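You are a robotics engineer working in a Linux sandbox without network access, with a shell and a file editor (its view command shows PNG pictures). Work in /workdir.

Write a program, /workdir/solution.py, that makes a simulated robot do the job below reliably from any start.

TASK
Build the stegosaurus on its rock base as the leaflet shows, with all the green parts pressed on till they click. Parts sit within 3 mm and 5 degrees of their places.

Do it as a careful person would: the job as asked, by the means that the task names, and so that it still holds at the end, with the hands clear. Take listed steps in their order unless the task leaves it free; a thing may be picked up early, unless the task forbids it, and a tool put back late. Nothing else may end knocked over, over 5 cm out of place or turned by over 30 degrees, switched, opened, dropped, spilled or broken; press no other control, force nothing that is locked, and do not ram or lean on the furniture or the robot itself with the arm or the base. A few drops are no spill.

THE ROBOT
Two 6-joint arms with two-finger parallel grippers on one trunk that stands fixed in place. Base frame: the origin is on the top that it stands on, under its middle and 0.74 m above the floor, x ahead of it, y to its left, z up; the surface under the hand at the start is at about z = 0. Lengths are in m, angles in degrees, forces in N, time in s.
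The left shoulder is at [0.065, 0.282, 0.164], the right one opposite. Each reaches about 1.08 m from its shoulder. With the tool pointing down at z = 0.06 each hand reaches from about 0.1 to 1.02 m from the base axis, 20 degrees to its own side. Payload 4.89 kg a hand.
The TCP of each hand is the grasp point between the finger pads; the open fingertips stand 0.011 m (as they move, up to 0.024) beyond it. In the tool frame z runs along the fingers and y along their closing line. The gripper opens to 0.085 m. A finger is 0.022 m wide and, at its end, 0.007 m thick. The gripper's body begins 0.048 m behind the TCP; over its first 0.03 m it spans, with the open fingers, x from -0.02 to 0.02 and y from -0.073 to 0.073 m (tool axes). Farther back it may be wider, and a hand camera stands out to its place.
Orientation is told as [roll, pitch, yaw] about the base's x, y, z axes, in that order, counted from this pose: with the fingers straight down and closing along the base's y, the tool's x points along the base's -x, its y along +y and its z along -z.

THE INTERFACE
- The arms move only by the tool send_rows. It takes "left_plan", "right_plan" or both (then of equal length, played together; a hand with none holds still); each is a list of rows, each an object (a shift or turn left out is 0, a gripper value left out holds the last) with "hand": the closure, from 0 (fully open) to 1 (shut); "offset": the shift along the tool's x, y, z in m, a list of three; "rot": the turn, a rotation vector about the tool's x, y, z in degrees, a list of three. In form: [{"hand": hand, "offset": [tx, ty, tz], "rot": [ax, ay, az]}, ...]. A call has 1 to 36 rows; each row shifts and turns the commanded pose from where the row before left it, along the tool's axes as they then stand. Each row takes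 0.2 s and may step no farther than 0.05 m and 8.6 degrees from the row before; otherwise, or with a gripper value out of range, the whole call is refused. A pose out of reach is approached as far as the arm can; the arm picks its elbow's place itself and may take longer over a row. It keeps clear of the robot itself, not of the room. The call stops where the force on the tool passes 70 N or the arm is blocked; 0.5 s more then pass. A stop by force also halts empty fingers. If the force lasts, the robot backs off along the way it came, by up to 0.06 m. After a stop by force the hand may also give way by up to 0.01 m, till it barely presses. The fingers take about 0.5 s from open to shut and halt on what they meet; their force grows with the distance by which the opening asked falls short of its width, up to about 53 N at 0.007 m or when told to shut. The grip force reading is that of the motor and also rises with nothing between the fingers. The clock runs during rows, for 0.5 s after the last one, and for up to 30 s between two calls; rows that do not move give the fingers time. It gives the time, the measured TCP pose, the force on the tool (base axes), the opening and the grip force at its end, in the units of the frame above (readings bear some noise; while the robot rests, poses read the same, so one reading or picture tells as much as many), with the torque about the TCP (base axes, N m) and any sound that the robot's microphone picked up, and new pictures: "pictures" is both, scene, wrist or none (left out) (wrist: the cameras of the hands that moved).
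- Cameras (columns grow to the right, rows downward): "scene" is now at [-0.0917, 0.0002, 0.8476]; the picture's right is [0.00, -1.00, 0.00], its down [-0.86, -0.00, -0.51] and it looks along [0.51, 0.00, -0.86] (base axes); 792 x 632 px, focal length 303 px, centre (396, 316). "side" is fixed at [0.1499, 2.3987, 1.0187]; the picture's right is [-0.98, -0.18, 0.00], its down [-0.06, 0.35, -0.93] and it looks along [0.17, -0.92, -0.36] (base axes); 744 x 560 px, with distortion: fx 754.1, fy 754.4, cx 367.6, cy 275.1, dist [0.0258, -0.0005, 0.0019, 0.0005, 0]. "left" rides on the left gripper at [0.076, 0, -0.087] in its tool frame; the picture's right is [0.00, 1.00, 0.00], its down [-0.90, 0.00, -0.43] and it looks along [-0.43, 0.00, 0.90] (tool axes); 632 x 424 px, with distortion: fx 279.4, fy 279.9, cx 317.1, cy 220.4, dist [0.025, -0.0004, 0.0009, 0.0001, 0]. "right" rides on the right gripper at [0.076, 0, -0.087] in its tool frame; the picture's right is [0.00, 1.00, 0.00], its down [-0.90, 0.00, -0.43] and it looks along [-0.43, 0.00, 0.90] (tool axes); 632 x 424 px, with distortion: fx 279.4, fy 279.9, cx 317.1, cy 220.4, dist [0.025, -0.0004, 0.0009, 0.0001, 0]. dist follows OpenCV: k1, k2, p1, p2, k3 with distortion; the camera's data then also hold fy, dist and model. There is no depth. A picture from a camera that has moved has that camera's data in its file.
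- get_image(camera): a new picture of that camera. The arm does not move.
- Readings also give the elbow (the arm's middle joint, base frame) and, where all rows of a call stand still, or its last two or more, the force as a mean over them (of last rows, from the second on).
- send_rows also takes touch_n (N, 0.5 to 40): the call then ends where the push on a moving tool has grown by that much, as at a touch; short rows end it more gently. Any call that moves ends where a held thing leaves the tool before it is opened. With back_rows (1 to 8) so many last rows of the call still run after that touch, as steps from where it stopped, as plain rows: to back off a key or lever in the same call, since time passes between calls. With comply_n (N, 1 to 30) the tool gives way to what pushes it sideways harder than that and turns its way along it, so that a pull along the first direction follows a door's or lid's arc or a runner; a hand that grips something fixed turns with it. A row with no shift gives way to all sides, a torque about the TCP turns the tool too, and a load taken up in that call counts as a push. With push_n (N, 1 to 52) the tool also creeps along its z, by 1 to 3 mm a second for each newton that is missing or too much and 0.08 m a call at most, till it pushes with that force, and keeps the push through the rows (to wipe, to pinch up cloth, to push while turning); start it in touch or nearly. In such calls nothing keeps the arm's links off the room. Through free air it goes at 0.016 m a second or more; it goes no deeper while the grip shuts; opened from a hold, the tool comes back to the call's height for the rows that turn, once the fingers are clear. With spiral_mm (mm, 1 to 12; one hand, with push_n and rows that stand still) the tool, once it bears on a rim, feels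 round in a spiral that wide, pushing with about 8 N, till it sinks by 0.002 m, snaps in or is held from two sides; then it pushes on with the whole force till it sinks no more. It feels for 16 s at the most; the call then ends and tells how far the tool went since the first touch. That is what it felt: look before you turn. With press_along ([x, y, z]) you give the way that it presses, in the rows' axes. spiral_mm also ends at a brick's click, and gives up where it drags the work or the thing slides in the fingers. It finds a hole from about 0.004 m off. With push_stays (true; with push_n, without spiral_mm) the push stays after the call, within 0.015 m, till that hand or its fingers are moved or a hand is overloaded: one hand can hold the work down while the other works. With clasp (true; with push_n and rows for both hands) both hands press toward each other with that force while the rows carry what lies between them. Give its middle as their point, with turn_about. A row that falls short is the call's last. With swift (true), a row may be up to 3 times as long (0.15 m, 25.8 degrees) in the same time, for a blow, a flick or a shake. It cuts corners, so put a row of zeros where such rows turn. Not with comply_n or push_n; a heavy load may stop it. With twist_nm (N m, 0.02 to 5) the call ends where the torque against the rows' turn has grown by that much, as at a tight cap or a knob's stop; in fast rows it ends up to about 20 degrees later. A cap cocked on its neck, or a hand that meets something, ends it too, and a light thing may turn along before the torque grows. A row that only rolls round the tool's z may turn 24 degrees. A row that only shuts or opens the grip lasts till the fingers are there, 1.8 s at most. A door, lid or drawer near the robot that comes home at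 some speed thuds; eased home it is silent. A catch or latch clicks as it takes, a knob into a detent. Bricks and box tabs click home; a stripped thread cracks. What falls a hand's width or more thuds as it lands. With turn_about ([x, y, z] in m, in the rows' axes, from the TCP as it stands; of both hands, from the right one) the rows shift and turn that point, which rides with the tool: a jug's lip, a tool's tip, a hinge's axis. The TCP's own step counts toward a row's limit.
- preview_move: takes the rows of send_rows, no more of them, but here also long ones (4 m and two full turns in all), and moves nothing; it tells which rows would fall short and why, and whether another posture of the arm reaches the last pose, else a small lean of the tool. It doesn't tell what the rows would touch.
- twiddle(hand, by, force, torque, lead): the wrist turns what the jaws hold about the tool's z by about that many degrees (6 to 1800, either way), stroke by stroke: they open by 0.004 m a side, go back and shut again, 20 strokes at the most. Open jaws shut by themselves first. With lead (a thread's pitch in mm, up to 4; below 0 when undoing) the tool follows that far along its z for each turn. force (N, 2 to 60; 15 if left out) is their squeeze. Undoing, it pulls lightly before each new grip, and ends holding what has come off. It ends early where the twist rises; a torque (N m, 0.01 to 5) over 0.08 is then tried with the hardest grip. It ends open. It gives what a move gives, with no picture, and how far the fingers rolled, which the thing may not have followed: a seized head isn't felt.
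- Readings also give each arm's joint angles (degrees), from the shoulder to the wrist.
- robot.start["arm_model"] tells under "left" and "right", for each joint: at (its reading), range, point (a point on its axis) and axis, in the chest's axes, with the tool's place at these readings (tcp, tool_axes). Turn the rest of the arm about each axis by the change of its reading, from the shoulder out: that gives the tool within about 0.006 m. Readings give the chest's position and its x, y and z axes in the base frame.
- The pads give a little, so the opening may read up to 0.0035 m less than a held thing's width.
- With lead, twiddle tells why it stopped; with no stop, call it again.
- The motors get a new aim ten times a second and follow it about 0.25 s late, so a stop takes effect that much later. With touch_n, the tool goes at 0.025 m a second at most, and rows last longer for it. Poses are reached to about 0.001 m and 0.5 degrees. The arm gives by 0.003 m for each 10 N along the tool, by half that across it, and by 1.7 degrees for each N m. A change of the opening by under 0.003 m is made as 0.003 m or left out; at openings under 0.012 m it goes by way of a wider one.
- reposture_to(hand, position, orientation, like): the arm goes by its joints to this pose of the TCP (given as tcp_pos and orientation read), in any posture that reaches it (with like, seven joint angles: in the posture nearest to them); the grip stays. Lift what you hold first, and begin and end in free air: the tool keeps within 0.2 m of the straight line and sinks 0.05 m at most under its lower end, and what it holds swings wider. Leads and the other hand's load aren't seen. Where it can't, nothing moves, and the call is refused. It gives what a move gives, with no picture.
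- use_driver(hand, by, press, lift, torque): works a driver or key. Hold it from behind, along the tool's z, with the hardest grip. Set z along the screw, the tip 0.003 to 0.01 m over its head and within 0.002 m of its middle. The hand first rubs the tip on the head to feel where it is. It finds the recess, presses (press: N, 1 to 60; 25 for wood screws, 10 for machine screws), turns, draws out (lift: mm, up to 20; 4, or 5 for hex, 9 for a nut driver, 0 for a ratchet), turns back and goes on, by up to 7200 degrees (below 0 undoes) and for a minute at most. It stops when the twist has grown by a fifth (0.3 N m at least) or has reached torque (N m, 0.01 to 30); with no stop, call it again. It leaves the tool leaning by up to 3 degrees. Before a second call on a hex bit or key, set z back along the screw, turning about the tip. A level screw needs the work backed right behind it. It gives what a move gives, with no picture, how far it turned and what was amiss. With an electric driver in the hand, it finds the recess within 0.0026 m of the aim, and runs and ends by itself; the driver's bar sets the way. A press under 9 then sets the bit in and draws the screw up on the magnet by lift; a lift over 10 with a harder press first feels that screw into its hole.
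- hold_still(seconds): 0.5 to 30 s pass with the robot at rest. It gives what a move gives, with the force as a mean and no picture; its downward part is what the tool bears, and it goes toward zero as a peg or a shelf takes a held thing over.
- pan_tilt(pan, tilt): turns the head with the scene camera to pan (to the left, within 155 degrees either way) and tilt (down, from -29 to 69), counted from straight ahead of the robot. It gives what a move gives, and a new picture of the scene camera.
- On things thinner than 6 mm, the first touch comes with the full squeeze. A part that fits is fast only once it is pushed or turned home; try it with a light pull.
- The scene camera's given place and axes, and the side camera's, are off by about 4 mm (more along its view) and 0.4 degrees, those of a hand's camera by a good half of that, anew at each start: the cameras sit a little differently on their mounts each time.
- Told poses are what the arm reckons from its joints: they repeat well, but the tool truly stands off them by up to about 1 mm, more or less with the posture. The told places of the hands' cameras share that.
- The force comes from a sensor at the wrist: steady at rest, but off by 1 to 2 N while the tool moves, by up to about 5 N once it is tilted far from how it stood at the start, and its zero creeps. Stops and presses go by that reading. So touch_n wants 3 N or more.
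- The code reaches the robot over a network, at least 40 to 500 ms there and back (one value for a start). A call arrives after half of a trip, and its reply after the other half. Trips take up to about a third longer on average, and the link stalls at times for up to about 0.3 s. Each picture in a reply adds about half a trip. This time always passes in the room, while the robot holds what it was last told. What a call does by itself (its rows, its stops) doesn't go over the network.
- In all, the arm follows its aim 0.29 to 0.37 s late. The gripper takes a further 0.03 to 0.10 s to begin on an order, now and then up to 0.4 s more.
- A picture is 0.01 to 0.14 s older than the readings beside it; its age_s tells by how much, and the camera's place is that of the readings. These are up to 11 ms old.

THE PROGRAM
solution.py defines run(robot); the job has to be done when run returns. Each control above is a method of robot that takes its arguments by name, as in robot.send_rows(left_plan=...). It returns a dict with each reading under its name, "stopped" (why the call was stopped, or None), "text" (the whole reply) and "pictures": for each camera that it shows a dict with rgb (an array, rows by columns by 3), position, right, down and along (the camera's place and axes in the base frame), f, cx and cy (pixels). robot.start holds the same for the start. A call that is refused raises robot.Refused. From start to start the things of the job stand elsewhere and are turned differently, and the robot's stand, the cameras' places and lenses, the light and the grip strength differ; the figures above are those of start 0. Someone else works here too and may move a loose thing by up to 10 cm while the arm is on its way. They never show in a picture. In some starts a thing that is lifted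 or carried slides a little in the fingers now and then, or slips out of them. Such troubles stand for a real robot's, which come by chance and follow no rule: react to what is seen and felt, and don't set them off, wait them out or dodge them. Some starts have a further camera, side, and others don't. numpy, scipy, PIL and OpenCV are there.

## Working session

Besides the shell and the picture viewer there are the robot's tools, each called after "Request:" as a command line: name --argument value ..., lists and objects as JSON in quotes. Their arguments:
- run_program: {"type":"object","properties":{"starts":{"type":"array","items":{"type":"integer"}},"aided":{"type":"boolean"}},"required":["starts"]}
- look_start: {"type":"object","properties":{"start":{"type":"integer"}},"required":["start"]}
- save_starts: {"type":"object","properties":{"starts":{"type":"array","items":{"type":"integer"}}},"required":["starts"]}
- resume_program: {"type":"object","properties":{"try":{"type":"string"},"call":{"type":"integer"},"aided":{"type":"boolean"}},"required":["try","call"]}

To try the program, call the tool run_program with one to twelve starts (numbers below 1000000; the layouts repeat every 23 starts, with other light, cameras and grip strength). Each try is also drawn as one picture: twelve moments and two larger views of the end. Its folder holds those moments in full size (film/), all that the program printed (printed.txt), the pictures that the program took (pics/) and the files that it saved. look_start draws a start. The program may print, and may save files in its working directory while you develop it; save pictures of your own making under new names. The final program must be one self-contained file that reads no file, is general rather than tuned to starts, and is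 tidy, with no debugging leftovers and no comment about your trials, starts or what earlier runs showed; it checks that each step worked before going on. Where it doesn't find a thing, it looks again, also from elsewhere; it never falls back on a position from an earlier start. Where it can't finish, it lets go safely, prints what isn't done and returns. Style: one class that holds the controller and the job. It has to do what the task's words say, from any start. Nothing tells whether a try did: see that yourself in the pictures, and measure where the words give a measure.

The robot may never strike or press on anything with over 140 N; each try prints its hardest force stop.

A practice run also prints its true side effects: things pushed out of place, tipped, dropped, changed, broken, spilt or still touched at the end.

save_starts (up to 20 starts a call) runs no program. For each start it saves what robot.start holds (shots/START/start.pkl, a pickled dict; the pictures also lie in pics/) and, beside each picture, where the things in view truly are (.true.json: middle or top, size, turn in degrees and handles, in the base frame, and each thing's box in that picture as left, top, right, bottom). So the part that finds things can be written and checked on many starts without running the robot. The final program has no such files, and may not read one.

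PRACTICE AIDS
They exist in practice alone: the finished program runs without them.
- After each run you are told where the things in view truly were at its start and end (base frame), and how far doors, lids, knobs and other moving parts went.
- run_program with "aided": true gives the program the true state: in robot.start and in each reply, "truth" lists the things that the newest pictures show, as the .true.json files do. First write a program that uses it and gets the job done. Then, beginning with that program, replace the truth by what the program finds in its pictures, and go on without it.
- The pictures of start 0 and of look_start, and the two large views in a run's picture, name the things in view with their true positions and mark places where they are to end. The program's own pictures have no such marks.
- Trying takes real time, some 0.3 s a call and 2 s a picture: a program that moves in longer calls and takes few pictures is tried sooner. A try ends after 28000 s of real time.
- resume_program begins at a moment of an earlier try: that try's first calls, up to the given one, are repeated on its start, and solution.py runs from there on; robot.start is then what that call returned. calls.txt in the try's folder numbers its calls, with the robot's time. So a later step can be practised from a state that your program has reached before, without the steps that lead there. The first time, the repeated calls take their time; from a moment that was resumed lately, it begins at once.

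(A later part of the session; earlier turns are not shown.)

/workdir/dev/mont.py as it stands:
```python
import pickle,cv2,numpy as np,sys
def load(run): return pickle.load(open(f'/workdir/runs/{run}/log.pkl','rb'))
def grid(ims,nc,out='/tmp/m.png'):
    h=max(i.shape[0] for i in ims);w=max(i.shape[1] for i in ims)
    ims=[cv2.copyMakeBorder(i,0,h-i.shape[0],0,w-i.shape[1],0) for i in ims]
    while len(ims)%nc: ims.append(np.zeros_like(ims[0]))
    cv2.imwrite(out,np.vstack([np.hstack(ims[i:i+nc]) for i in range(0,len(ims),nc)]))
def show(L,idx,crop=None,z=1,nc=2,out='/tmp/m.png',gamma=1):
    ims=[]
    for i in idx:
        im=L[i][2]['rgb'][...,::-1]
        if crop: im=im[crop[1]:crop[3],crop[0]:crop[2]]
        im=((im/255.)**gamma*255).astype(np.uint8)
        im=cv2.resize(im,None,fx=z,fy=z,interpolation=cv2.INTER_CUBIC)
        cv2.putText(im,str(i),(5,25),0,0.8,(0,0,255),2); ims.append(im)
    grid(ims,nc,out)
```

```bash
cd /workdir && cat dev/core.py
```

```text
"""Builds the stegosaurus kit on its rock base. Lengths are in mm and angles in degrees."""
from types import SimpleNamespace as Record

import cv2
import numpy as np
from numpy.linalg import inv, norm
from scipy.spatial import ConvexHull
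from scipy.spatial.transform import Rotation


# ---------------------------------------------------------------- frames

def frame(x=0.0, y=0.0, z=0.0, roll=0.0, pitch=0.0, yaw=0.0):
    pose = np.eye(4)
    pose[:3, :3] = Rotation.from_euler("xyz", [roll, pitch, yaw], degrees=True).as_matrix()
    pose[:3, 3] = x, y, z
    return pose


def unframe(pose):
    return np.r_[pose[:3, 3], Rotation.from_matrix(pose[:3, :3]).as_euler("xyz", degrees=True)]


def apply(pose, points):
    return np.asarray(points, float) @ pose[:3, :3].T + pose[:3, 3]


def unit(vectors):
    return vectors / (norm(vectors, axis=-1, keepdims=True) + 1e-12)


def wrap(angle, period=360):
    return (angle + period / 2) % period - period / 2


DOWN = np.diag([-1.0, 1.0, -1.0, 1.0])  # the tool's axes at orientation zero


# ---------------------------------------------------------------- the kit

def mirrored(*points):
    """The points (x, half width, z) on both sides of the middle plane."""
    return np.array([(x, side * y, z) for x, y, z in points for side in (1, -1)], float)


def block(x, y, length, width, low, high):
    return mirrored(*[(end * length / 2, width / 2, z) for end in (1, -1) for z in (low, high)]) + (x, y, 0)


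def slot(x, y, length, width, z, slope=0.0):
    return np.array([(x + a * length / 2, y + b * width / 2, z + a * slope * length / 2)
                     for a, b in ((1, 1), (1, -1), (-1, -1), (-1, 1))])


def level(outline, z):
    return np.c_[outline, np.full(len(outline), z)]


def faces(solids):
    """The bounding planes of convex solids, padded to one array."""
    sets = [np.unique(ConvexHull(solid).equations.round(6), axis=0) for solid in solids]
    most = max(map(len, sets))
    return np.array([np.vstack([planes] + [planes[:1]] * (most - len(planes))) for planes in sets])


def shape(solids, slots=(), **facts):
    """A thing made of convex solids, with sample points along its edges and round its slots."""
    corners = np.vstack(solids)
    edges = [(a, b, True) for rim in slots for a, b in zip(rim, np.roll(rim, 1, axis=0))]
    for solid in solids:
        hull = ConvexHull(solid)
        for face, (triangle, neighbours) in enumerate(zip(hull.simplices, hull.neighbors)):
            for k, other in enumerate(neighbours):
                if other > face and hull.equations[face, :3] @ hull.equations[other, :3] < 0.9995:
                    edges.append((solid[triangle[k - 1]], solid[triangle[k - 2]], False))
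    samples = {}
    for a, b, is_rim in edges:
        length = norm(b - a)
        count = int(max(1, (length - 1.6) / (0.9 + length / 60)))
        margin = min(0.8 / length, 0.4)
        for t in margin + (1 - 2 * margin) * (np.arange(count) + 0.5) / count:
            point = a + t * (b - a)
            samples[tuple(point.round(2))] = (*point, *unit(b - a), is_rim)
    samples = np.array(list(samples.values()))
    middle = (corners.min(0) + corners.max(0)) / 2
    return Record(solids=solids, corners=corners, planes=faces(solids), points=samples[:, :3],
                  along=samples[:, 3:6], rim=samples[:, 6] > 0, middle=middle,
                  radius=norm(corners - middle, axis=1).max(), **facts)


def leg(*sections):
    rings = [mirrored(*[(end * x, y, z) for end in (1, -1) for x, y in ((a, b / 2), (0.55 * a, b))])
             for a, b, z in sections]
    circle = np.array([(np.cos(a), np.sin(a)) for a in np.radians(np.arange(0, 360, 30))])
    pin = np.vstack([level(3.1 * circle, 35.9), level(3.1 * circle, 42), level(2.1 * circle, 43)])
    return shape([np.vstack(pair) for pair in zip(rings, rings[1:])] + [pin], colour="green", period=180,
                 grip=Record(x=0, tip=21, turn=90, width=2 * sections[3][0]))


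def plate(colour, tab, half, waist, height):
    blade = mirrored(*[(end * x, y, z) for end in (1, -1)
                       for x, y, z in ((tab, 2.5, 10.4), (half, 2.5, waist), (1.5, 1.5, height))])
    return shape([blade, block(0, 0, 2 * tab, 5, 0, 10.41)], colour=colour, period=180,
                 grip=Record(x=0, tip=14, turn=0, width=5))


def spike():
    prong = np.array([(side * x, y, z) for side in (1, -1) for x, y, z in (
        (2.5, -2, 10), (2.5, 4, 10), (2.5, 4.7, 20.7), (2.5, 10.7, 20.7), (1, 15, 36.4), (1, 17, 36.4))])
    return shape([block(0, 0, 5, 8, 0, 10.01), prong, prong * (1, -1, 1)], colour=None, period=180,
                 grip=Record(x=0, tip=13, turn=90, width=5))


ROCK = np.array([(-97.8, 27.9), (-46.6, 54), (65.1, 52.2), (104.2, 23.3),
                 (100.5, -32.5), (55.8, -57.7), (-79.1, -55.9), (-102.5, -18.7)])
KIT = {
    "base": shape(
        [np.vstack([level(ROCK, 14), level(1.08 * ROCK, 6), level(1.08 * ROCK, 0)])]
        + [block(x, side * y, length, 6, 13, 20) for x, y, length in ((-45, 13.5, 8), (45, 19, 14))
           for side in (1, -1)],
        [slot(0, -46, 44.5, 5.5, 14)], outline=level(ROCK, 14), period=360),
    "rack": shape([block(0, 0, 270, 100, 0, 10.2)], outline=slot(0, 0, 270, 100, 10.2), period=180),
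    "leaflet": shape(
        [np.array([(x, y + behind, z) for x in (210, -210) for y, z in ((0, 0), (150, 255)) for behind in (0, 3)])],
        outline=np.array([(-210, 0, 0), (210, 0, 0), (210, 150, 255), (-210, 150, 255.0)]), period=360),
    "thin leg": leg((11, 8.5, 0), (11, 8.5, 10), (9, 7.5, 16), (11, 8.5, 29), (9, 8.5, 36)),
    "thick leg": leg((13, 10, 0), (13, 10, 10), (11, 9, 16), (17, 10, 29), (15, 10, 36)),
    "belly": shape(
        [mirrored((-86, 15, 24), (-50, 22, 24), (0, 27, 24), (50, 24, 24), (86, 16, 24), (-86, 14, 15),
                  (86, 16, 15), (-52, 25.5, 11), (55, 29, 12), (-66, 12, 0), (-53, 22, 0), (54, 27.7, 0),
                  (68, 15, 0))]
        + [block(x, 0, length, 12, 23, 30) for x, length in ((-71, 8), (0, 30), (71, 14))],
        colour="cream", period=360, grip=Record(x=0, tip=8, turn=0, width=56)),
    "back": shape(
        [mirrored(*[(end * x, y, z) for end in (1, -1) for x, y, z in (
            (55, 20, 0), (55, 18, 12), (55, 7, 27), (20, 26, 0), (22, 24, 17), (18, 7, 37))])],
        [slot(-38, 0, 13.5, 5.5, 31.6, 0.27), slot(0, 0, 16.5, 5.5, 37), slot(38, 0, 13.5, 5.5, 31.6, -0.27)],
        colour="green", period=180, grip=Record(x=0, tip=3, turn=0, width=51)),
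    "neck": shape(
        [mirrored((14.5, 19, 0), (14.5, 18, 12), (14.5, 7, 27), (-62, 11, 0), (-62, 11, 10), (-62, 6, 17)),
         block(-72.4, 0, 22.8, 18, 0, 4.7), block(-73, 0, 6, 9, 4, 11)],
        [slot(-40, 0, 8.5, 5.5, 19.9, 0.13), slot(-12, 0, 10.5, 5.5, 23.5, 0.13)],
        colour="green", period=360, grip=Record(x=-9, tip=3, turn=0, width=35)),
    "tail": shape(
        [mirrored((-14.5, 19, 0), (-14.5, 18, 12), (-14.5, 7, 27), (112.2, 9.8, 0), (112.2, 9.9, 7),
                  (112.2, 6.8, 15.5), (142, 3, 0), (142, 3, 4), (142, 2, 7))],
        [slot(x, 0, length, width, 25.7 - 0.091 * x, -0.091)
         for x, length, width in ((16, 10.5, 5.5), (46, 8.5, 5.5), (76, 5.5, 8.5), (104, 5.5, 8.5))],
        colour="green", period=360, grip=Record(x=9, tip=3, turn=180, width=35)),
    "head": shape(
        [mirrored((-34, 5, 0), (-37, 4, 5), (-32, 4, 11), (-12, 12, 0), (-11, 12.2, 12), (-12, 6, 20),
                  (9.5, 11, 0), (9.5, 11, 12), (6, 6, 20))],
        colour="green", period=360, grip=Record(x=-5, tip=3, turn=0, width=24)),
    "red plate": plate("red", 8, 18, 26.4, 48.4),
    "orange plate": plate("orange", 6.5, 15, 23.4, 41.4),
    "yellow plate": plate("yellow", 5, 12, 20.4, 34.4),
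    "pink plate": plate("pink", 4, 9.5, 18.3, 29.3),
    "spike": spike(),
    "plaque": shape([block(0, 0, 44, 5, 0, 8.31), block(0, 0, 52, 5, 8.3, 24.2)], colour=None, period=180,
                    grip=Record(x=0, tip=11, turn=0, width=5)),
}
RACK_SLOTS = [frame(x, y, 5) for x in (-100, -50, 0, 50, 100) for y in (30, -30)]

# Hue (the angle of log red/green and log blue/green), its tolerance, and the least strength.
COLOURS = {"green": (-138, 25, 0.13), "cream": (-75, 15, 0.13), "red": (2, 10, 0.15),
           "orange": (-36, 18, 0.15), "yellow": (-78, 15, 0.15), "pink": (24, 12, 0.12)}


# ---------------------------------------------------------------- the hand

STROKE = 85.0


def reach(opening):
    """How far the fingertips stand beyond the TCP."""
    return np.interp(opening, [0, 8, 17, 34, 42, 51, 68, 85], [24, 24.3, 24.1, 23.3, 22, 20.7, 16.8, 10.8])


def gripper(opening):
    """Convex solids that enclose the gripper, in the tool's frame."""
    tip, pad = reach(opening), opening / 2
    finger = [block(0, pad + 3.7, 23.6, 8.5, tip - 39, tip + 0.8),
              np.vstack([block(0, pad + 7, 16, 4, tip - 9, tip - 8), block(0, pad + 18, 20, 28, tip - 50, tip - 46)]),
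              np.vstack([block(0, pad + 12, 30, 28, tip - 56, tip - 38), block(0, 22, 42, 40, -90, -70),
                         block(0, pad + 28, 30, 16, tip - 62, tip - 48)])]
    return finger + [solid * (1, -1, 1) for solid in finger] + [block(0, 0, 80, 80, -140, -62)]


# ---------------------------------------------------------------- pictures

def camera_pose(picture):
    left, _, right = np.linalg.svd(np.c_[picture["right"], picture["down"], picture["along"]])
    pose = np.eye(4)
    pose[:3, :3], pose[:3, 3] = left @ right, 1000 * np.asarray(picture["position"])
    return pose


def project(view, points):
    """Pixels of points in the camera's frame."""
    x, y = points[..., 0] / points[..., 2], points[..., 1] / points[..., 2]
    k1, k2, p1, p2 = view.dist[:4]
    r = np.minimum(x * x + y * y, 4)
    gain = 1 + k1 * r + k2 * r * r
    bent = np.stack([x * gain + 2 * p1 * x * y + p2 * (r + 2 * x * x),
                     y * gain + 2 * p2 * x * y + p1 * (r + 2 * y * y)], -1)
    return bent * view.focal + view.centre


def pixels(view, points):
    return project(view, apply(inv(view.camera), points))


def point_at(view, pixel, z):
    """The point at height z that a pixel shows."""
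    ray = np.r_[(pixel - view.centre) / view.focal, 1]
    for _ in range(4):
        ray[:2] += (pixel - project(view, ray)) / view.focal
    ray, eye = view.camera[:3, :3] @ ray, view.camera[:3, 3]
    return eye + ray * (z - eye[2]) / ray[2]


def sample(image, where):
    return cv2.remap(image, where.astype(np.float32), None, cv2.INTER_CUBIC)


def cast(planes, eye, rays):
    """The distance along each ray to the nearest solid, and the normal of the face that it meets."""
    slant = np.tensordot(rays, planes[..., :3], (1, 2))
    t = -(planes[..., :3] @ eye + planes[..., 3]) / np.where(abs(slant) < 1e-12, 1e-12, slant)
    entries = np.where(slant < 0, t, -np.inf)
    enter, leave = entries.max(2), np.where(slant >= 0, t, np.inf).min(2)
    enter = np.where((enter < leave) & (enter > 0), enter, np.inf)
    each, solid = np.arange(len(rays)), enter.argmin(1)
    return enter[each, solid], planes[solid, entries[each, solid].argmax(1), :3]


def visible_edges(view, kind, pose, blockers):
    """Which of a thing's edge samples show as clean edges in a view, and which of those are outlines."""
    model = KIT[kind]
    local = apply(inv(view.camera) @ pose, model.points)
    at = project(view, local)
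    size = np.array(view.image.shape[1::-1])
    index = np.flatnonzero((local[:, 2] > 20) & (at > 8).all(1) & (at < size - 8).all(1))
    eye = apply(inv(pose), view.camera[:3, 3])
    rays, distance = unit(model.points[index] - eye), norm(model.points[index] - eye, axis=1)
    across = np.cross(rays, model.along[index])
    good, across = norm(across, axis=1) > 0.3, unit(across)
    (depth_a, normal_a), (depth_b, normal_b) = (cast(model.planes, eye, rays + s * 2e-4 * across) for s in (1, -1))
    near, far = np.minimum(depth_a, depth_b), np.maximum(depth_a, depth_b)
    outline = np.isinf(far)
    good &= abs(near - distance) < np.where(outline, 1.5, 0.5)
    good &= (far > near + 1) | ((normal_a * normal_b).sum(1) < 0.95) | model.rim[index]
    for side, depth, normal in ((1, depth_a, normal_a), (-1, depth_b, normal_b)):
        depth_beside, normal_beside = cast(model.planes, eye, rays + side * 0.007 * across)
        good &= (np.isinf(depth) == np.isinf(depth_beside)) & (outline | ((normal * normal_beside).sum(1) > 0.8))
    for planes, place in blockers:
        into = inv(place) @ pose
        for side in (1, -1):
            beside = (rays[good] + side * 0.008 * across[good]) @ into[:3, :3].T
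            good[good] = cast(planes, apply(into, eye), beside)[0] > distance[good] - 1
    return index[good], (outline | model.rim[index])[good]


def find_edges(view, at, along, radius):
    """The colour edge across each expected one: its place, its normal and a weight."""
    normal = along @ [[0, 1], [-1, 0]]
    steps = np.arange(-radius - 1, radius + 1.01, 0.25)
    line = at[:, None] + normal[:, None] * steps[:, None]
    profile = sum(sample(view.image, line + k * along[:, None]) for k in (-1, 0, 1)) / 3
    slope, steps = norm(profile[:, 4:] - profile[:, :-4], axis=2), steps[2:-2]
    peak = (slope[:, 1:-1] >= slope[:, :-2]) & (slope[:, 1:-1] > slope[:, 2:])
    merit = peak * np.sqrt(slope[:, 1:-1]) * np.exp(-(steps[1:-1] / radius) ** 2)
    best, each = merit.argmax(1) + 1, np.arange(len(at))
    before, top, after = (slope[each, best + k] for k in (-1, 0, 1))
    offset = steps[best] + np.clip(0.125 * (before - after) / np.minimum(before - 2 * top + after, -1e-6), -0.2, 0.2)
    return at + normal * offset[:, None], normal, np.clip((top - 2.5) / 12, 0, 1) * (merit.max(1) > 0)


def colour_mask(view, colour):
    hue, tolerance, least = COLOURS[colour]
    red, green, blue = np.moveaxis((view.image + 4) / view.grey, 2, 0)
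    seen = np.degrees(np.arctan2(np.log(np.maximum(blue / green, 1e-3)), np.log(np.maximum(red / green, 1e-3))))
    return ((abs(wrap(seen - hue)) < tolerance) & (np.hypot(red - green, blue - green) > least)).astype(np.uint8)


def silhouette(view, solids, pose, corner=(0, 0), size=None):
    mask = np.zeros(size or view.image.shape[:2], np.uint8)
    for solid in solids:
        outline = cv2.convexHull(((pixels(view, apply(pose, solid)) - corner) * 16).astype(np.int32))
        cv2.fillConvexPoly(mask, outline, 255, cv2.LINE_8, 4)
    return mask > 0


def match_blob(view, blob, corner, kind):
    """The pose of a standing part whose silhouette covers a blob best, and their overlap."""
    model = KIT[kind]
    centre = np.argwhere(blob).mean(0)[::-1] + corner
    aim = point_at(view, centre, model.middle[2])

    def attempt(yaw):
        pose = frame(*aim, yaw=yaw) @ frame(*-model.middle)
        drawn = silhouette(view, model.solids, pose, corner, blob.shape)
        if drawn.any():
            seen = point_at(view, np.argwhere(drawn).mean(0)[::-1] + corner, model.middle[2])
            pose[:2, 3] += (aim - seen)[:2]
< truncated lines 307-394 >
... before it is fitted to pictures.
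ON_TABLE = (5, 5, 0.5, 0.2, 0.2, 8)
ON_MODEL = (1.5, 1.5, 0.8, 0.3, 0.3, 1.5)
IN_HAND = (1.5, 1.5, 0.5, 1.5, 1.5, 2)
MOUNT = (3, 3, 3, 0.4, 0.4, 0.4)


class Builder:
    """The controller of both arms, and the job."""

    def __init__(self, robot):
        self.robot = robot
        self.reply = robot.start
        self.mount = {hand: inv(self.tool(hand)) @ camera_pose(robot.start["pictures"][hand]) for hand in SIDE}
        self.mount_error = {hand: np.eye(4) for hand in SIDE}
        self.tint = {}
        self.things = []
        self.built = {}
        self.held = {hand: None for hand in SIDE}

    # ------------------------------------------------------------ moving

    def tool(self, hand):
        return frame(*1000 * np.array(self.reply[hand + "_tcp_pos"]), *self.reply[hand + "_orientation"]) @ DOWN

    def opening(self, hand):
        return 1000 * self.reply[hand + "_opening"]

    def send(self, hand, rows, **options):
        """Plays rows; returns why they were stopped, or None."""
        for first in range(0, len(rows), 36):
            chunk = {k: v for k, v in options.items() if k != "pictures" or first + 36 >= len(rows)}
            self.reply = self.robot.send_rows(**{hand + "_plan": rows[first:first + 36]}, **chunk)
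            if self.reply["stopped"]:
                break
        return self.reply["stopped"]

    def rows(self, hand, goals, stride=45.0):
        """Rows along straight lines through the goals, turning the way that the wrist allows."""
        here, rows = unframe(self.tool(hand) @ DOWN), []
        wrist = self.reply[hand + "_joint angles"][-1]
        free_yaw = here[5] - SIDE[hand] * wrist
        for goal in goals:
            there = unframe(goal @ DOWN)
            there[5] = free_yaw + wrap(there[5] - free_yaw)
            way = there - here
            count = int(max(norm(way[:3]) / stride, abs(way[3:]).sum() / 8.4)) + 1
            poses = [frame(*here + way * k / count) @ DOWN for k in range(count + 1)]
            for before, after in zip(poses, poses[1:]):
                change = inv(before) @ after
                rows.append({"offset": (change[:3, 3] / 1000).tolist(),
                             "rot": Rotation.from_matrix(change[:3, :3]).as_rotvec(degrees=True).tolist()})
            here = there
        return rows

    def move(self, hand, *goals, opening=None, stride=45.0, still=0, **options):
        rows = self.rows(hand, goals, stride) + [{} for _ in range(still)]
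        if opening is not None:
            rows[0]["hand"] = float(np.clip(1 - opening / STROKE, 0, 1))
        return self.send(hand, rows, **options)

    def grip(self, hand, opening):
        self.move(hand, opening=opening, still=2)

    def settle(self, hand, goal):
        """Goes to a pose and corrects what the arm falls short of it."""
        for _ in range(4):
            self.move(hand, goal, stride=15, still=1)
            error = unframe(inv(self.tool(hand)) @ goal)
            if norm(error[:2]) < 0.15 and abs(error[2]) < 0.4 and norm(error[3:]) < 0.3:
                break

    def route(self, hand, goal):
        """The way to a pose: up, over everything that stands, and down."""
        here = self.tool(hand)
        load = self.held[hand]
        hang = 25 if load is None else max(25, apply(load.pose, KIT[load.kind].corners)[:, 2].max())
        tops = [apply(thing.pose, KIT[thing.kind].corners)[:, 2].max() for thing in self.things]
        height = max(max(tops) + hang + 15, here[2, 3], goal[2, 3])
        if min(here[0, 3], goal[0, 3]) < 400:
            height = HIGH
        return [frame(z=height - pose[2, 3]) @ pose for pose in (here, goal)] + [goal]

    # ------------------------------------------------------------ seeing

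    def view_of(self, name):
        picture = self.reply["pictures"][name]
        image = cv2.GaussianBlur(picture["rgb"].astype(np.float32), (0, 0), 0.6)
        if name not in self.tint:
            self.tint[name] = np.median(((image + 4) / (image[..., 1:2] + 4)).reshape(-1, 3), axis=0)
        view = Record(hand=name, image=image, grey=self.tint[name] * np.median(image[:260, :, 1] + 4),
                      told=camera_pose(picture), focal=np.array([picture["f"], picture.get("fy", picture["f"])]),
                      centre=np.array([picture["cx"], picture["cy"]]) - 0.5,
                      dist=picture.get("dist", np.zeros(5)))
        view.camera = view.told
        if name in SIDE:
            view.camera = view.told @ self.mount_error[name]
            view.tool = view.told @ inv(self.mount[name])
            view.gripper = faces(gripper(self.opening(name)))
        return view

    def look(self, hand, *goals, opening=None):
        self.move(hand, *goals, opening=opening, still=2, pictures="wrist")
        return self.view_of(hand)

    def blockers(self, view, thing, pose):
        """What may hide a thing from a view."""
        found = [(view.gripper, view.tool)]
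        load = self.held[view.hand]
        if load is not None and load is not thing:
            found.append((KIT[load.kind].planes, view.tool @ load.pose))
        eye, target = view.camera[:3, 3], apply(pose, KIT[thing.kind].middle)
        sight = eye + (target - eye) * np.linspace(0, 1, 12)[:, None]
        for other in self.things:
            model = KIT[other.kind]
            distance = norm(sight - apply(other.pose, model.middle), axis=1).min()
            if other is not thing and distance < model.radius + KIT[thing.kind].radius:
                found.append((model.planes, other.pose))
        return found

    def fit(self, thing, views, spread, radii=(5, 3, 2), calibrate=False):
        """Moves a thing's pose onto the edges in the views; returns the share of its edges that were found."""
        model, hand = KIT[thing.kind], views[0].hand
        carriers = [view.tool if thing is self.held[hand] else np.eye(4) for view in views]
        trust = 1 / np.r_[spread, MOUNT if calibrate else np.full(6, 1e-4)] ** 2
        prior = thing.pose, np.eye(4) if calibrate else self.mount_error[hand]
        for radius in radii:
            matches = []
            for view, carrier in zip(views, carriers):
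                view.camera = view.told @ self.mount_error[hand]
                pose = carrier @ thing.pose
                index, outline = visible_edges(view, thing.kind, pose, self.blockers(view, thing, pose))
                if len(index):
                    points = model.points[index]
                    at = pixels(view, apply(pose, points))
                    along = unit(pixels(view, apply(pose, points + 0.1 * model.along[index])) - at)
                    worth = np.where(outline, 1.0, 0.3)
                    matches.append((view, carrier, points, worth, *find_edges(view, at, along, radius)))
            if not matches:
                return 0.0
            for _ in range(3):
                matrix = np.diag(trust)
                pull = trust * np.r_[unframe(inv(prior[0]) @ thing.pose),
                                     unframe(inv(prior[1]) @ self.mount_error[hand])]
                found = expected = 0.0
                for view, carrier, points, worth, edges, normals, weights in matches:
                    to_camera = inv(view.told @ self.mount_error[hand]) @ carrier @ thing.pose
                    local = apply(to_camera, points)
                    miss = ((project(view, local) - edges) * normals).sum(1)
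                    slope = view.focal * normals / local[:, 2:]
                    slope = np.c_[slope, -(slope * local[:, :2]).sum(1) / local[:, 2]]
                    own = slope @ to_camera[:3, :3]
                    jacobian = np.c_[own, np.radians(np.cross(points, own)),
                                     -slope, -np.radians(np.cross(local, slope))]
                    weight = worth * weights / (1 + (miss / (0.2 * radius)) ** 2) / 0.6 ** 2
                    matrix = matrix + jacobian.T @ (jacobian * weight[:, None])
                    pull = pull + jacobian.T @ (weight * miss)
                    found += (worth * np.exp(-(miss / 0.8) ** 2) * (weights > 0.15)).sum()
                    expected += worth.sum()
                change = -np.linalg.solve(matrix, pull)
                thing.pose = thing.pose @ frame(*change[:6])
                if calibrate:
                    self.mount_error[hand] = self.mount_error[hand] @ frame(*change[6:])
        return found / max(expected, 10)

    def fit_either_way(self, thing, views, spread, radii):
        """As fit, for a thing that looks much the same from both ends."""
        model = KIT[thing.kind]
        results = []
        for pose in (thing.pose, thing.pose @ frame(2 * model.middle[0], yaw=180)):
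            thing.pose = pose
            results.append((self.fit(thing, views, spread, radii), thing.pose))
        share, thing.pose = max(results, key=lambda result: result[0])
        return share

    # ------------------------------------------------------------ getting ready

    def park(self, hand):
        self.move(hand, *self.route(hand, frame(500, SIDE[hand] * 330, HIGH) @ DOWN)[::2])

    def survey(self, hand, x, y):
        here = self.tool(hand)
        return self.look(hand, frame(z=HIGH - here[2, 3]) @ here, frame(x, y, HIGH, pitch=15) @ DOWN, opening=STROKE)

    def calibrate(self, hand):
        """Finds how the hand's camera truly sits, from views all round the base."""
        base = self.built["base"]
        x, y = base.pose[:2, 3]
        views = [self.look(hand, *self.route(hand, frame(x, y, 110, yaw=SIDE[hand] * 100) @ DOWN))]
        self.fit_either_way(base, views, ON_TABLE, (10, 6, 3, 2))
        for yaw, pitch in ((35, -12), (-30, 12), (-90, -12), (-145, 0)):
            views.append(self.look(hand, frame(x, y, 70, pitch=pitch, yaw=SIDE[hand] * yaw) @ DOWN))
            share = self.fit(base, views, ON_TABLE, (7, 4, 2), calibrate=True)
        return share

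    def prepare(self):
        views = {hand: self.survey(hand, 470, SIDE[hand] * 240) for hand in SIDE}
        for view in views.values():
            for kind, pose, _ in standing_parts(view):
                if all(norm(pose[:2, 3] - thing.pose[:2, 3]) > 25 for thing in self.things):
                    self.things.append(Record(kind=kind, pose=pose))
        pose, _ = find_outline(views["right"], "base", np.arange(380, 640, 4), np.arange(-200, 120, 4), range(0, 180, 3))
        self.built["base"] = Record(kind="base", pose=pose)
        pose, _ = find_outline(views["left"], "rack", np.arange(380, 660, 4), np.arange(80, 460, 4), range(0, 180, 3))
        self.rack = Record(kind="rack", pose=pose)
        self.things += [self.built["base"], self.rack]
        for hand in ("right", "left"):
            self.park(OTHER[hand])
            self.calibrate(hand)

    # ------------------------------------------------------------ taking a part

    def grasp(self, part):
        """The tool's pose for taking a standing part."""
        grip = KIT[part.kind].grip
        x, y, z = apply(part.pose, (grip.x, 0, grip.tip + reach(grip.width)))
        return frame(x, y, z, yaw=unframe(part.pose)[5] - grip.turn) @ DOWN

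    def loose(self):
        return [thing for thing in self.things if all(thing is not part for part in self.built.values())]

    def find_on_table(self, hand, kind, yaw):
        candidates = [thing for thing in self.loose() if thing.kind.split()[-1] == kind.split()[-1]]
        for part in sorted(candidates, key=lambda thing: thing.kind != kind):
            grip = KIT[part.kind].grip
            spot = apply(part.pose, KIT[part.kind].middle)
            turn = -grip.turn + (90 if KIT[kind].period == 180 else unframe(part.pose)[5])
            view = self.look(hand, *self.route(hand, frame(*spot[:2], 120, yaw=turn) @ DOWN), opening=STROKE)
            seen = [(norm(pose[:2, 3] - part.pose[:2, 3]), other, pose) for other, pose, _ in standing_parts(view)
                    if other.split()[-1] == kind.split()[-1]]
            _, part.kind, part.pose = min(seen, key=lambda item: item[0])
            if part.kind == kind:
                self.fit_either_way(part, [view], ON_TABLE, (5, 3, 2))
                return part, view

    def find_in_rack(self, hand, kind, yaw):
        view = self.look(hand, *self.route(hand, frame(*self.rack.pose[:2, 3], 130, yaw=unframe(self.rack.pose)[5] - 90) @ DOWN), opening=STROKE)
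        self.fit(self.rack, [view], ON_TABLE, (8, 4, 2))
        results = []
        for place in RACK_SLOTS:
            part = Record(kind=kind, pose=self.rack.pose @ place)
            colour = KIT[kind].colour
            if colour is None or colour_mask(view, colour)[silhouette(view, KIT[kind].solids, part.pose)].mean() > 0.4:
                results.append((self.fit(part, [view], (0.5, 0.5, 0.3, 1, 1, 1), (3, 2)), part))
        part = max(results, key=lambda result: result[0])[1]
        self.things.append(part)
        return part, view

    def pick(self, step):
        hand, model = step.hand, KIT[step.kind]
        yaw = unframe(self.built[step.parent].pose)[5]
        find = self.find_on_table if model.colour in ("green", "cream") else self.find_in_rack
        part, view = find(hand, step.kind, yaw)
        if model.period == 180 and abs(wrap(unframe(part.pose)[5] - yaw)) > 90:
            part.pose = part.pose @ frame(yaw=180)
        above = frame(z=model.corners[:, 2].max() - model.grip.tip + 10)
        views = [view, self.look(hand, *self.route(hand, above @ self.grasp(part))[1:], opening=model.grip.width + 14)]
        self.fit(part, views, ON_TABLE if find == self.find_on_table else ON_MODEL, (3, 2))
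        grasp = self.grasp(part)
        self.settle(hand, above @ grasp)
        self.move(hand, grasp, stride=10, touch_n=5)
        self.grip(hand, 0)
        part.pose = inv(self.tool(hand)) @ part.pose
        self.things = [thing for thing in self.things if thing is not part]
        self.held[hand] = part
        self.move(hand, frame(z=15) @ self.tool(hand), stride=8)
        return part

    # ------------------------------------------------------------ fitting a part

    def aim(self, step):
        """Measures the held part and its seat from both sides; returns the tool's pose with the part home."""
        hand, part, parent = step.hand, self.held[step.hand], self.built[step.parent]
        home = parent.pose @ step.seat @ inv(part.pose)
        top = max(apply(thing.pose, KIT[thing.kind].corners)[:, 2].max() for thing in self.built.values())
        lift = top + 10 - (parent.pose @ step.seat)[2, 3]
        spots = [frame(*parent.pose[:3, :3] @ (0, side * 40, 0)) @ frame(z=lift) @ home for side in (1, -1)]
        views = [self.look(hand, *self.route(hand, spots[0])), self.look(hand, spots[1])]
        self.fit(part, views, IN_HAND)
        self.fit(parent, views, ON_MODEL)
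        home = parent.pose @ step.seat @ inv(part.pose)
        self.move(hand, frame(z=lift) @ home)
        return home
```

```bash
cd /workdir && cat dev/tail.py && cat dev/mk.sh && cat dev/off.py && tail -90 runs/011_start5/solution.py
```

```text
import pickle, time, warnings
np.set_printoptions(suppress=True,precision=2,linewidth=170)
class Rec:
    def __init__(s,r,n=0): s._r=r; s.n=n; s.start=r.start; s.Refused=r.Refused
    def __getattr__(s,k):
        f=getattr(s._r,k)
        def g(**a):
            s.n+=1; return f(**a)
        return g
def dump(o):
    if isinstance(o,Record): return Record(**{k:(v.astype(np.float16) if k=='image' else v) for k,v in vars(o).items()})
class Dev(Builder):
    FITS=[]
    def say(s,*a): print('[%d %.0f]'%(s.robot.n,s.reply['time']),*a)
    def fit(s,thing,views,spread,radii=(5,3,2),calibrate=False):
        p0=thing.pose; r=super().fit(thing,views,spread,radii,calibrate)
        if VERB>1 and spread[0]>.6: s.say('  fit',thing.kind,'held' if thing is s.held[views[0].hand] else '','%.2f'%r,unframe(thing.pose),'d',unframe(inv(p0)@thing.pose),unframe(s.mount_error[views[0].hand]) if calibrate else '')
        return r
    def send(s,hand,rows,**o):
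        r=super().send(hand,rows,**o)
        extra=[l for l in s.reply['text'].split('\n') if not l.startswith(('left_','right_','time','chest','head pan','left joints','right joints'))]
        if extra: s.say('  TEXT',hand,' | '.join(extra))
        return r
    def save(s,name):
        pickle.dump(({k:v for k,v in vars(s).items() if k not in('robot','reply')},s.robot.n),open(name.replace(' ','_')+'.pkl','wb')); s.say('STATE',name)
    @classmethod
    def resume(c,robot,f):
        s=c.__new__(c); d,n=pickle.load(open('/workdir/runs/'+f+'.pkl','rb')); vars(s).update(d); s.robot=Rec(robot,n); s.reply=robot.start; return s
    def rel(s,hand,home,tag):
        d=unframe(inv(home@s.held[hand].pose)@s.tool(hand)@s.held[hand].pose); s.say('  ',tag,'part-seat',d,'F',s.reply[hand+'_wrist_force'],'M',s.reply[hand+'_ft_torque'],'open %.1f'%s.opening(hand)); return d
VERB=2
cd /workdir; cat dev/core.py dev/tail.py dev/exp.py > solution.py; python3 -c "import solution"
# offline helpers
import sys,json,pickle,time; sys.path.insert(0,'/workdir/dev'); sys.path.insert(0,'/workdir')
from core import *
from mont import grid
np.set_printoptions(suppress=True,precision=2,linewidth=170)
def pic(run,n):
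    j=json.load(open(f'/workdir/runs/{run}/pics/{n}.json'));j['rgb']=cv2.imread(f'/workdir/runs/{run}/pics/{n}.png')[...,::-1];return j
def state(f):
    b=Builder.__new__(Builder);vars(b).update(pickle.load(open(f'/workdir/runs/{f}.pkl','rb'))[0]);return b
def view(b,h,P,opening=85):
    b.reply={'pictures':{h:P},h+'_opening':opening/1000};return b.view_of(h)
def draw(b,v,thing,size=420,gamma=.7):
    pose=v.tool@thing.pose if thing is b.held[v.hand] else thing.pose;m=KIT[thing.kind]
    ix=visible_edges(v,thing.kind,pose,b.blockers(v,thing,pose))[0];al=pixels(v,apply(pose,m.corners));al=np.clip(al,0,[632,424])
    c=(al.min(0)+al.max(0))/2;z=min(7,size/(np.ptp(al,axis=0).max()+16));A=np.array([[z,0,size/2-z*c[0]],[0,z,size/2-z*c[1]]])
    im=cv2.warpAffine(((np.clip(v.image[...,::-1],0,255)/255.)**gamma*255).astype(np.uint8),A,(size,size),flags=cv2.INTER_CUBIC)
    if len(ix):
        at=pixels(v,apply(pose,m.points[ix]));along=unit(pixels(v,apply(pose,m.points[ix]+.1*m.along[ix]))-at);q,n,w=find_edges(v,at,along,2);r=((at-q)*n).sum(1)
        for p,r,w in zip(at,r,w): cv2.circle(im,tuple(((A@[*p,1])*16).astype(int)),16,(255,0,0) if w<.15 else (255,255,255) if abs(r)<.6 else (0,0,255),-1,cv2.LINE_AA,4)
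    return im
        hand, model = step.hand, KIT[step.kind]
        yaw = unframe(self.built[step.parent].pose)[5]
        find = self.find_on_table if model.colour in ("green", "cream") else self.find_in_rack
        part, view = find(hand, step.kind, yaw)
        if model.period == 180 and abs(wrap(unframe(part.pose)[5] - yaw)) > 90:
            part.pose = part.pose @ frame(yaw=180)
        above = frame(z=model.corners[:, 2].max() - model.grip.tip + 10)
        views = [view, self.look(hand, *self.route(hand, above @ self.grasp(part))[1:], opening=model.grip.width + 14)]
        self.fit(part, views, ON_TABLE if find == self.find_on_table else ON_MODEL, (3, 2))
        grasp = self.grasp(part)
        self.settle(hand, above @ grasp)
        self.move(hand, grasp, stride=10, touch_n=5)
        self.grip(hand, 0)
        part.pose = inv(self.tool(hand)) @ part.pose
        self.things = [thing for thing in self.things if thing is not part]
        self.held[hand] = part
        self.move(hand, frame(z=15) @ self.tool(hand), stride=8)
        return part

    # ------------------------------------------------------------ fitting a part

    def aim(self, step):
        """Measures the held part and its seat from both sides; returns the tool's pose with the part home."""
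        hand, part, parent = step.hand, self.held[step.hand], self.built[step.parent]
        home = parent.pose @ step.seat @ inv(part.pose)
        top = max(apply(thing.pose, KIT[thing.kind].corners)[:, 2].max() for thing in self.built.values())
        lift = top + 10 - (parent.pose @ step.seat)[2, 3]
        spots = [frame(*parent.pose[:3, :3] @ (0, side * 40, 0)) @ frame(z=lift) @ home for side in (1, -1)]
        views = [self.look(hand, *self.route(hand, spots[0])), self.look(hand, spots[1])]
        self.fit(part, views, IN_HAND)
        self.fit(parent, views, ON_MODEL)
        home = parent.pose @ step.seat @ inv(part.pose)
        self.move(hand, frame(z=lift) @ home)
        return home


import pickle, time, warnings
np.set_printoptions(suppress=True,precision=2,linewidth=170)
class Rec:
    def __init__(s,r,n=0): s._r=r; s.n=n; s.start=r.start; s.Refused=r.Refused
    def __getattr__(s,k):
        f=getattr(s._r,k)
        def g(**a):
            s.n+=1; return f(**a)
        return g
def dump(o):
    if isinstance(o,Record): return Record(**{k:(v.astype(np.float16) if k=='image' else v) for k,v in vars(o).items()})
class Dev(Builder):
    FITS=[]
    def say(s,*a): print('[%d %.0f]'%(s.robot.n,s.reply['time']),*a)
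    def fit(s,thing,views,spread,radii=(5,3,2),calibrate=False):
        p0=thing.pose; r=super().fit(thing,views,spread,radii,calibrate)
        if VERB>1 and spread[0]>.6: s.say('  fit',thing.kind,'held' if thing is s.held[views[0].hand] else '','%.2f'%r,unframe(thing.pose),'d',unframe(inv(p0)@thing.pose),unframe(s.mount_error[views[0].hand]) if calibrate else '')
        return r
    def send(s,hand,rows,**o):
        r=super().send(hand,rows,**o)
        extra=[l for l in s.reply['text'].split('\n') if not l.startswith(('left_','right_','time','chest','head pan','left joints','right joints'))]
        if extra: s.say('  TEXT',hand,' | '.join(extra))
        return r
    def save(s,name):
        pickle.dump(({k:v for k,v in vars(s).items() if k not in('robot','reply')},s.robot.n),open(name.replace(' ','_')+'.pkl','wb')); s.say('STATE',name)
    @classmethod
    def resume(c,robot,f):
        s=c.__new__(c); d,n=pickle.load(open('/workdir/runs/'+f+'.pkl','rb')); vars(s).update(d); s.robot=Rec(robot,n); s.reply=robot.start; return s
    def rel(s,hand,home,tag):
        d=unframe(inv(home@s.held[hand].pose)@s.tool(hand)@s.held[hand].pose); s.say('  ',tag,'part-seat',d,'F',s.reply[hand+'_wrist_force'],'M',s.reply[hand+'_ft_torque'],'open %.1f'%s.opening(hand)); return d
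VERB=2
def trial(b,st,force=(10,20,30)):
    h=st.hand
    b.say('=====',st.name)
    part=b.pick(st); b.say('  held open %.1f'%b.opening(h)); home=b.aim(st)
    b.settle(h,frame(z=st.depth+2)@home); b.rel(h,home,'above'); b.save('above '+st.name)
    b.move(h,frame(z=-2)@home,stride=1.5,touch_n=3); d=b.rel(h,home,'touch')
    if d[2]>st.depth-2:
        b.send(h,[{}]*3,push_n=force[0],spiral_mm=3); d=b.rel(h,home,'spiral')
    for f in force:
        b.send(h,[{}]*8,push_n=f); d=b.rel(h,home,'push %d'%f)
    b.move(h,frame(z=1)@b.tool(h)); b.rel(h,home,'eased')
    part.pose=b.tool(h)@part.pose; b.held[h]=None; b.things.append(part); b.built[st.name]=part
    b.grip(h,KIT[st.kind].grip.width+9)
    part.pose=b.built[st.parent].pose@st.seat
    v=[b.look(h,frame(z=45)@b.tool(h),)]
    v.append(b.look(h,b.tool(h)@frame(y=45),opening=85))
    b.fit(part,v,ON_MODEL); b.fit(b.built[st.parent],v,ON_MODEL); b.say('  RESULT',unframe(inv(b.built[st.parent].pose@st.seat)@part.pose))
    b.save('done '+st.name)
def run(robot):
    b=Dev(Rec(robot)); b.prepare(); b.save('ready')
    for st in STEPS[:7]:
        b.park(OTHER[st.hand])
        trial(b,st)
```

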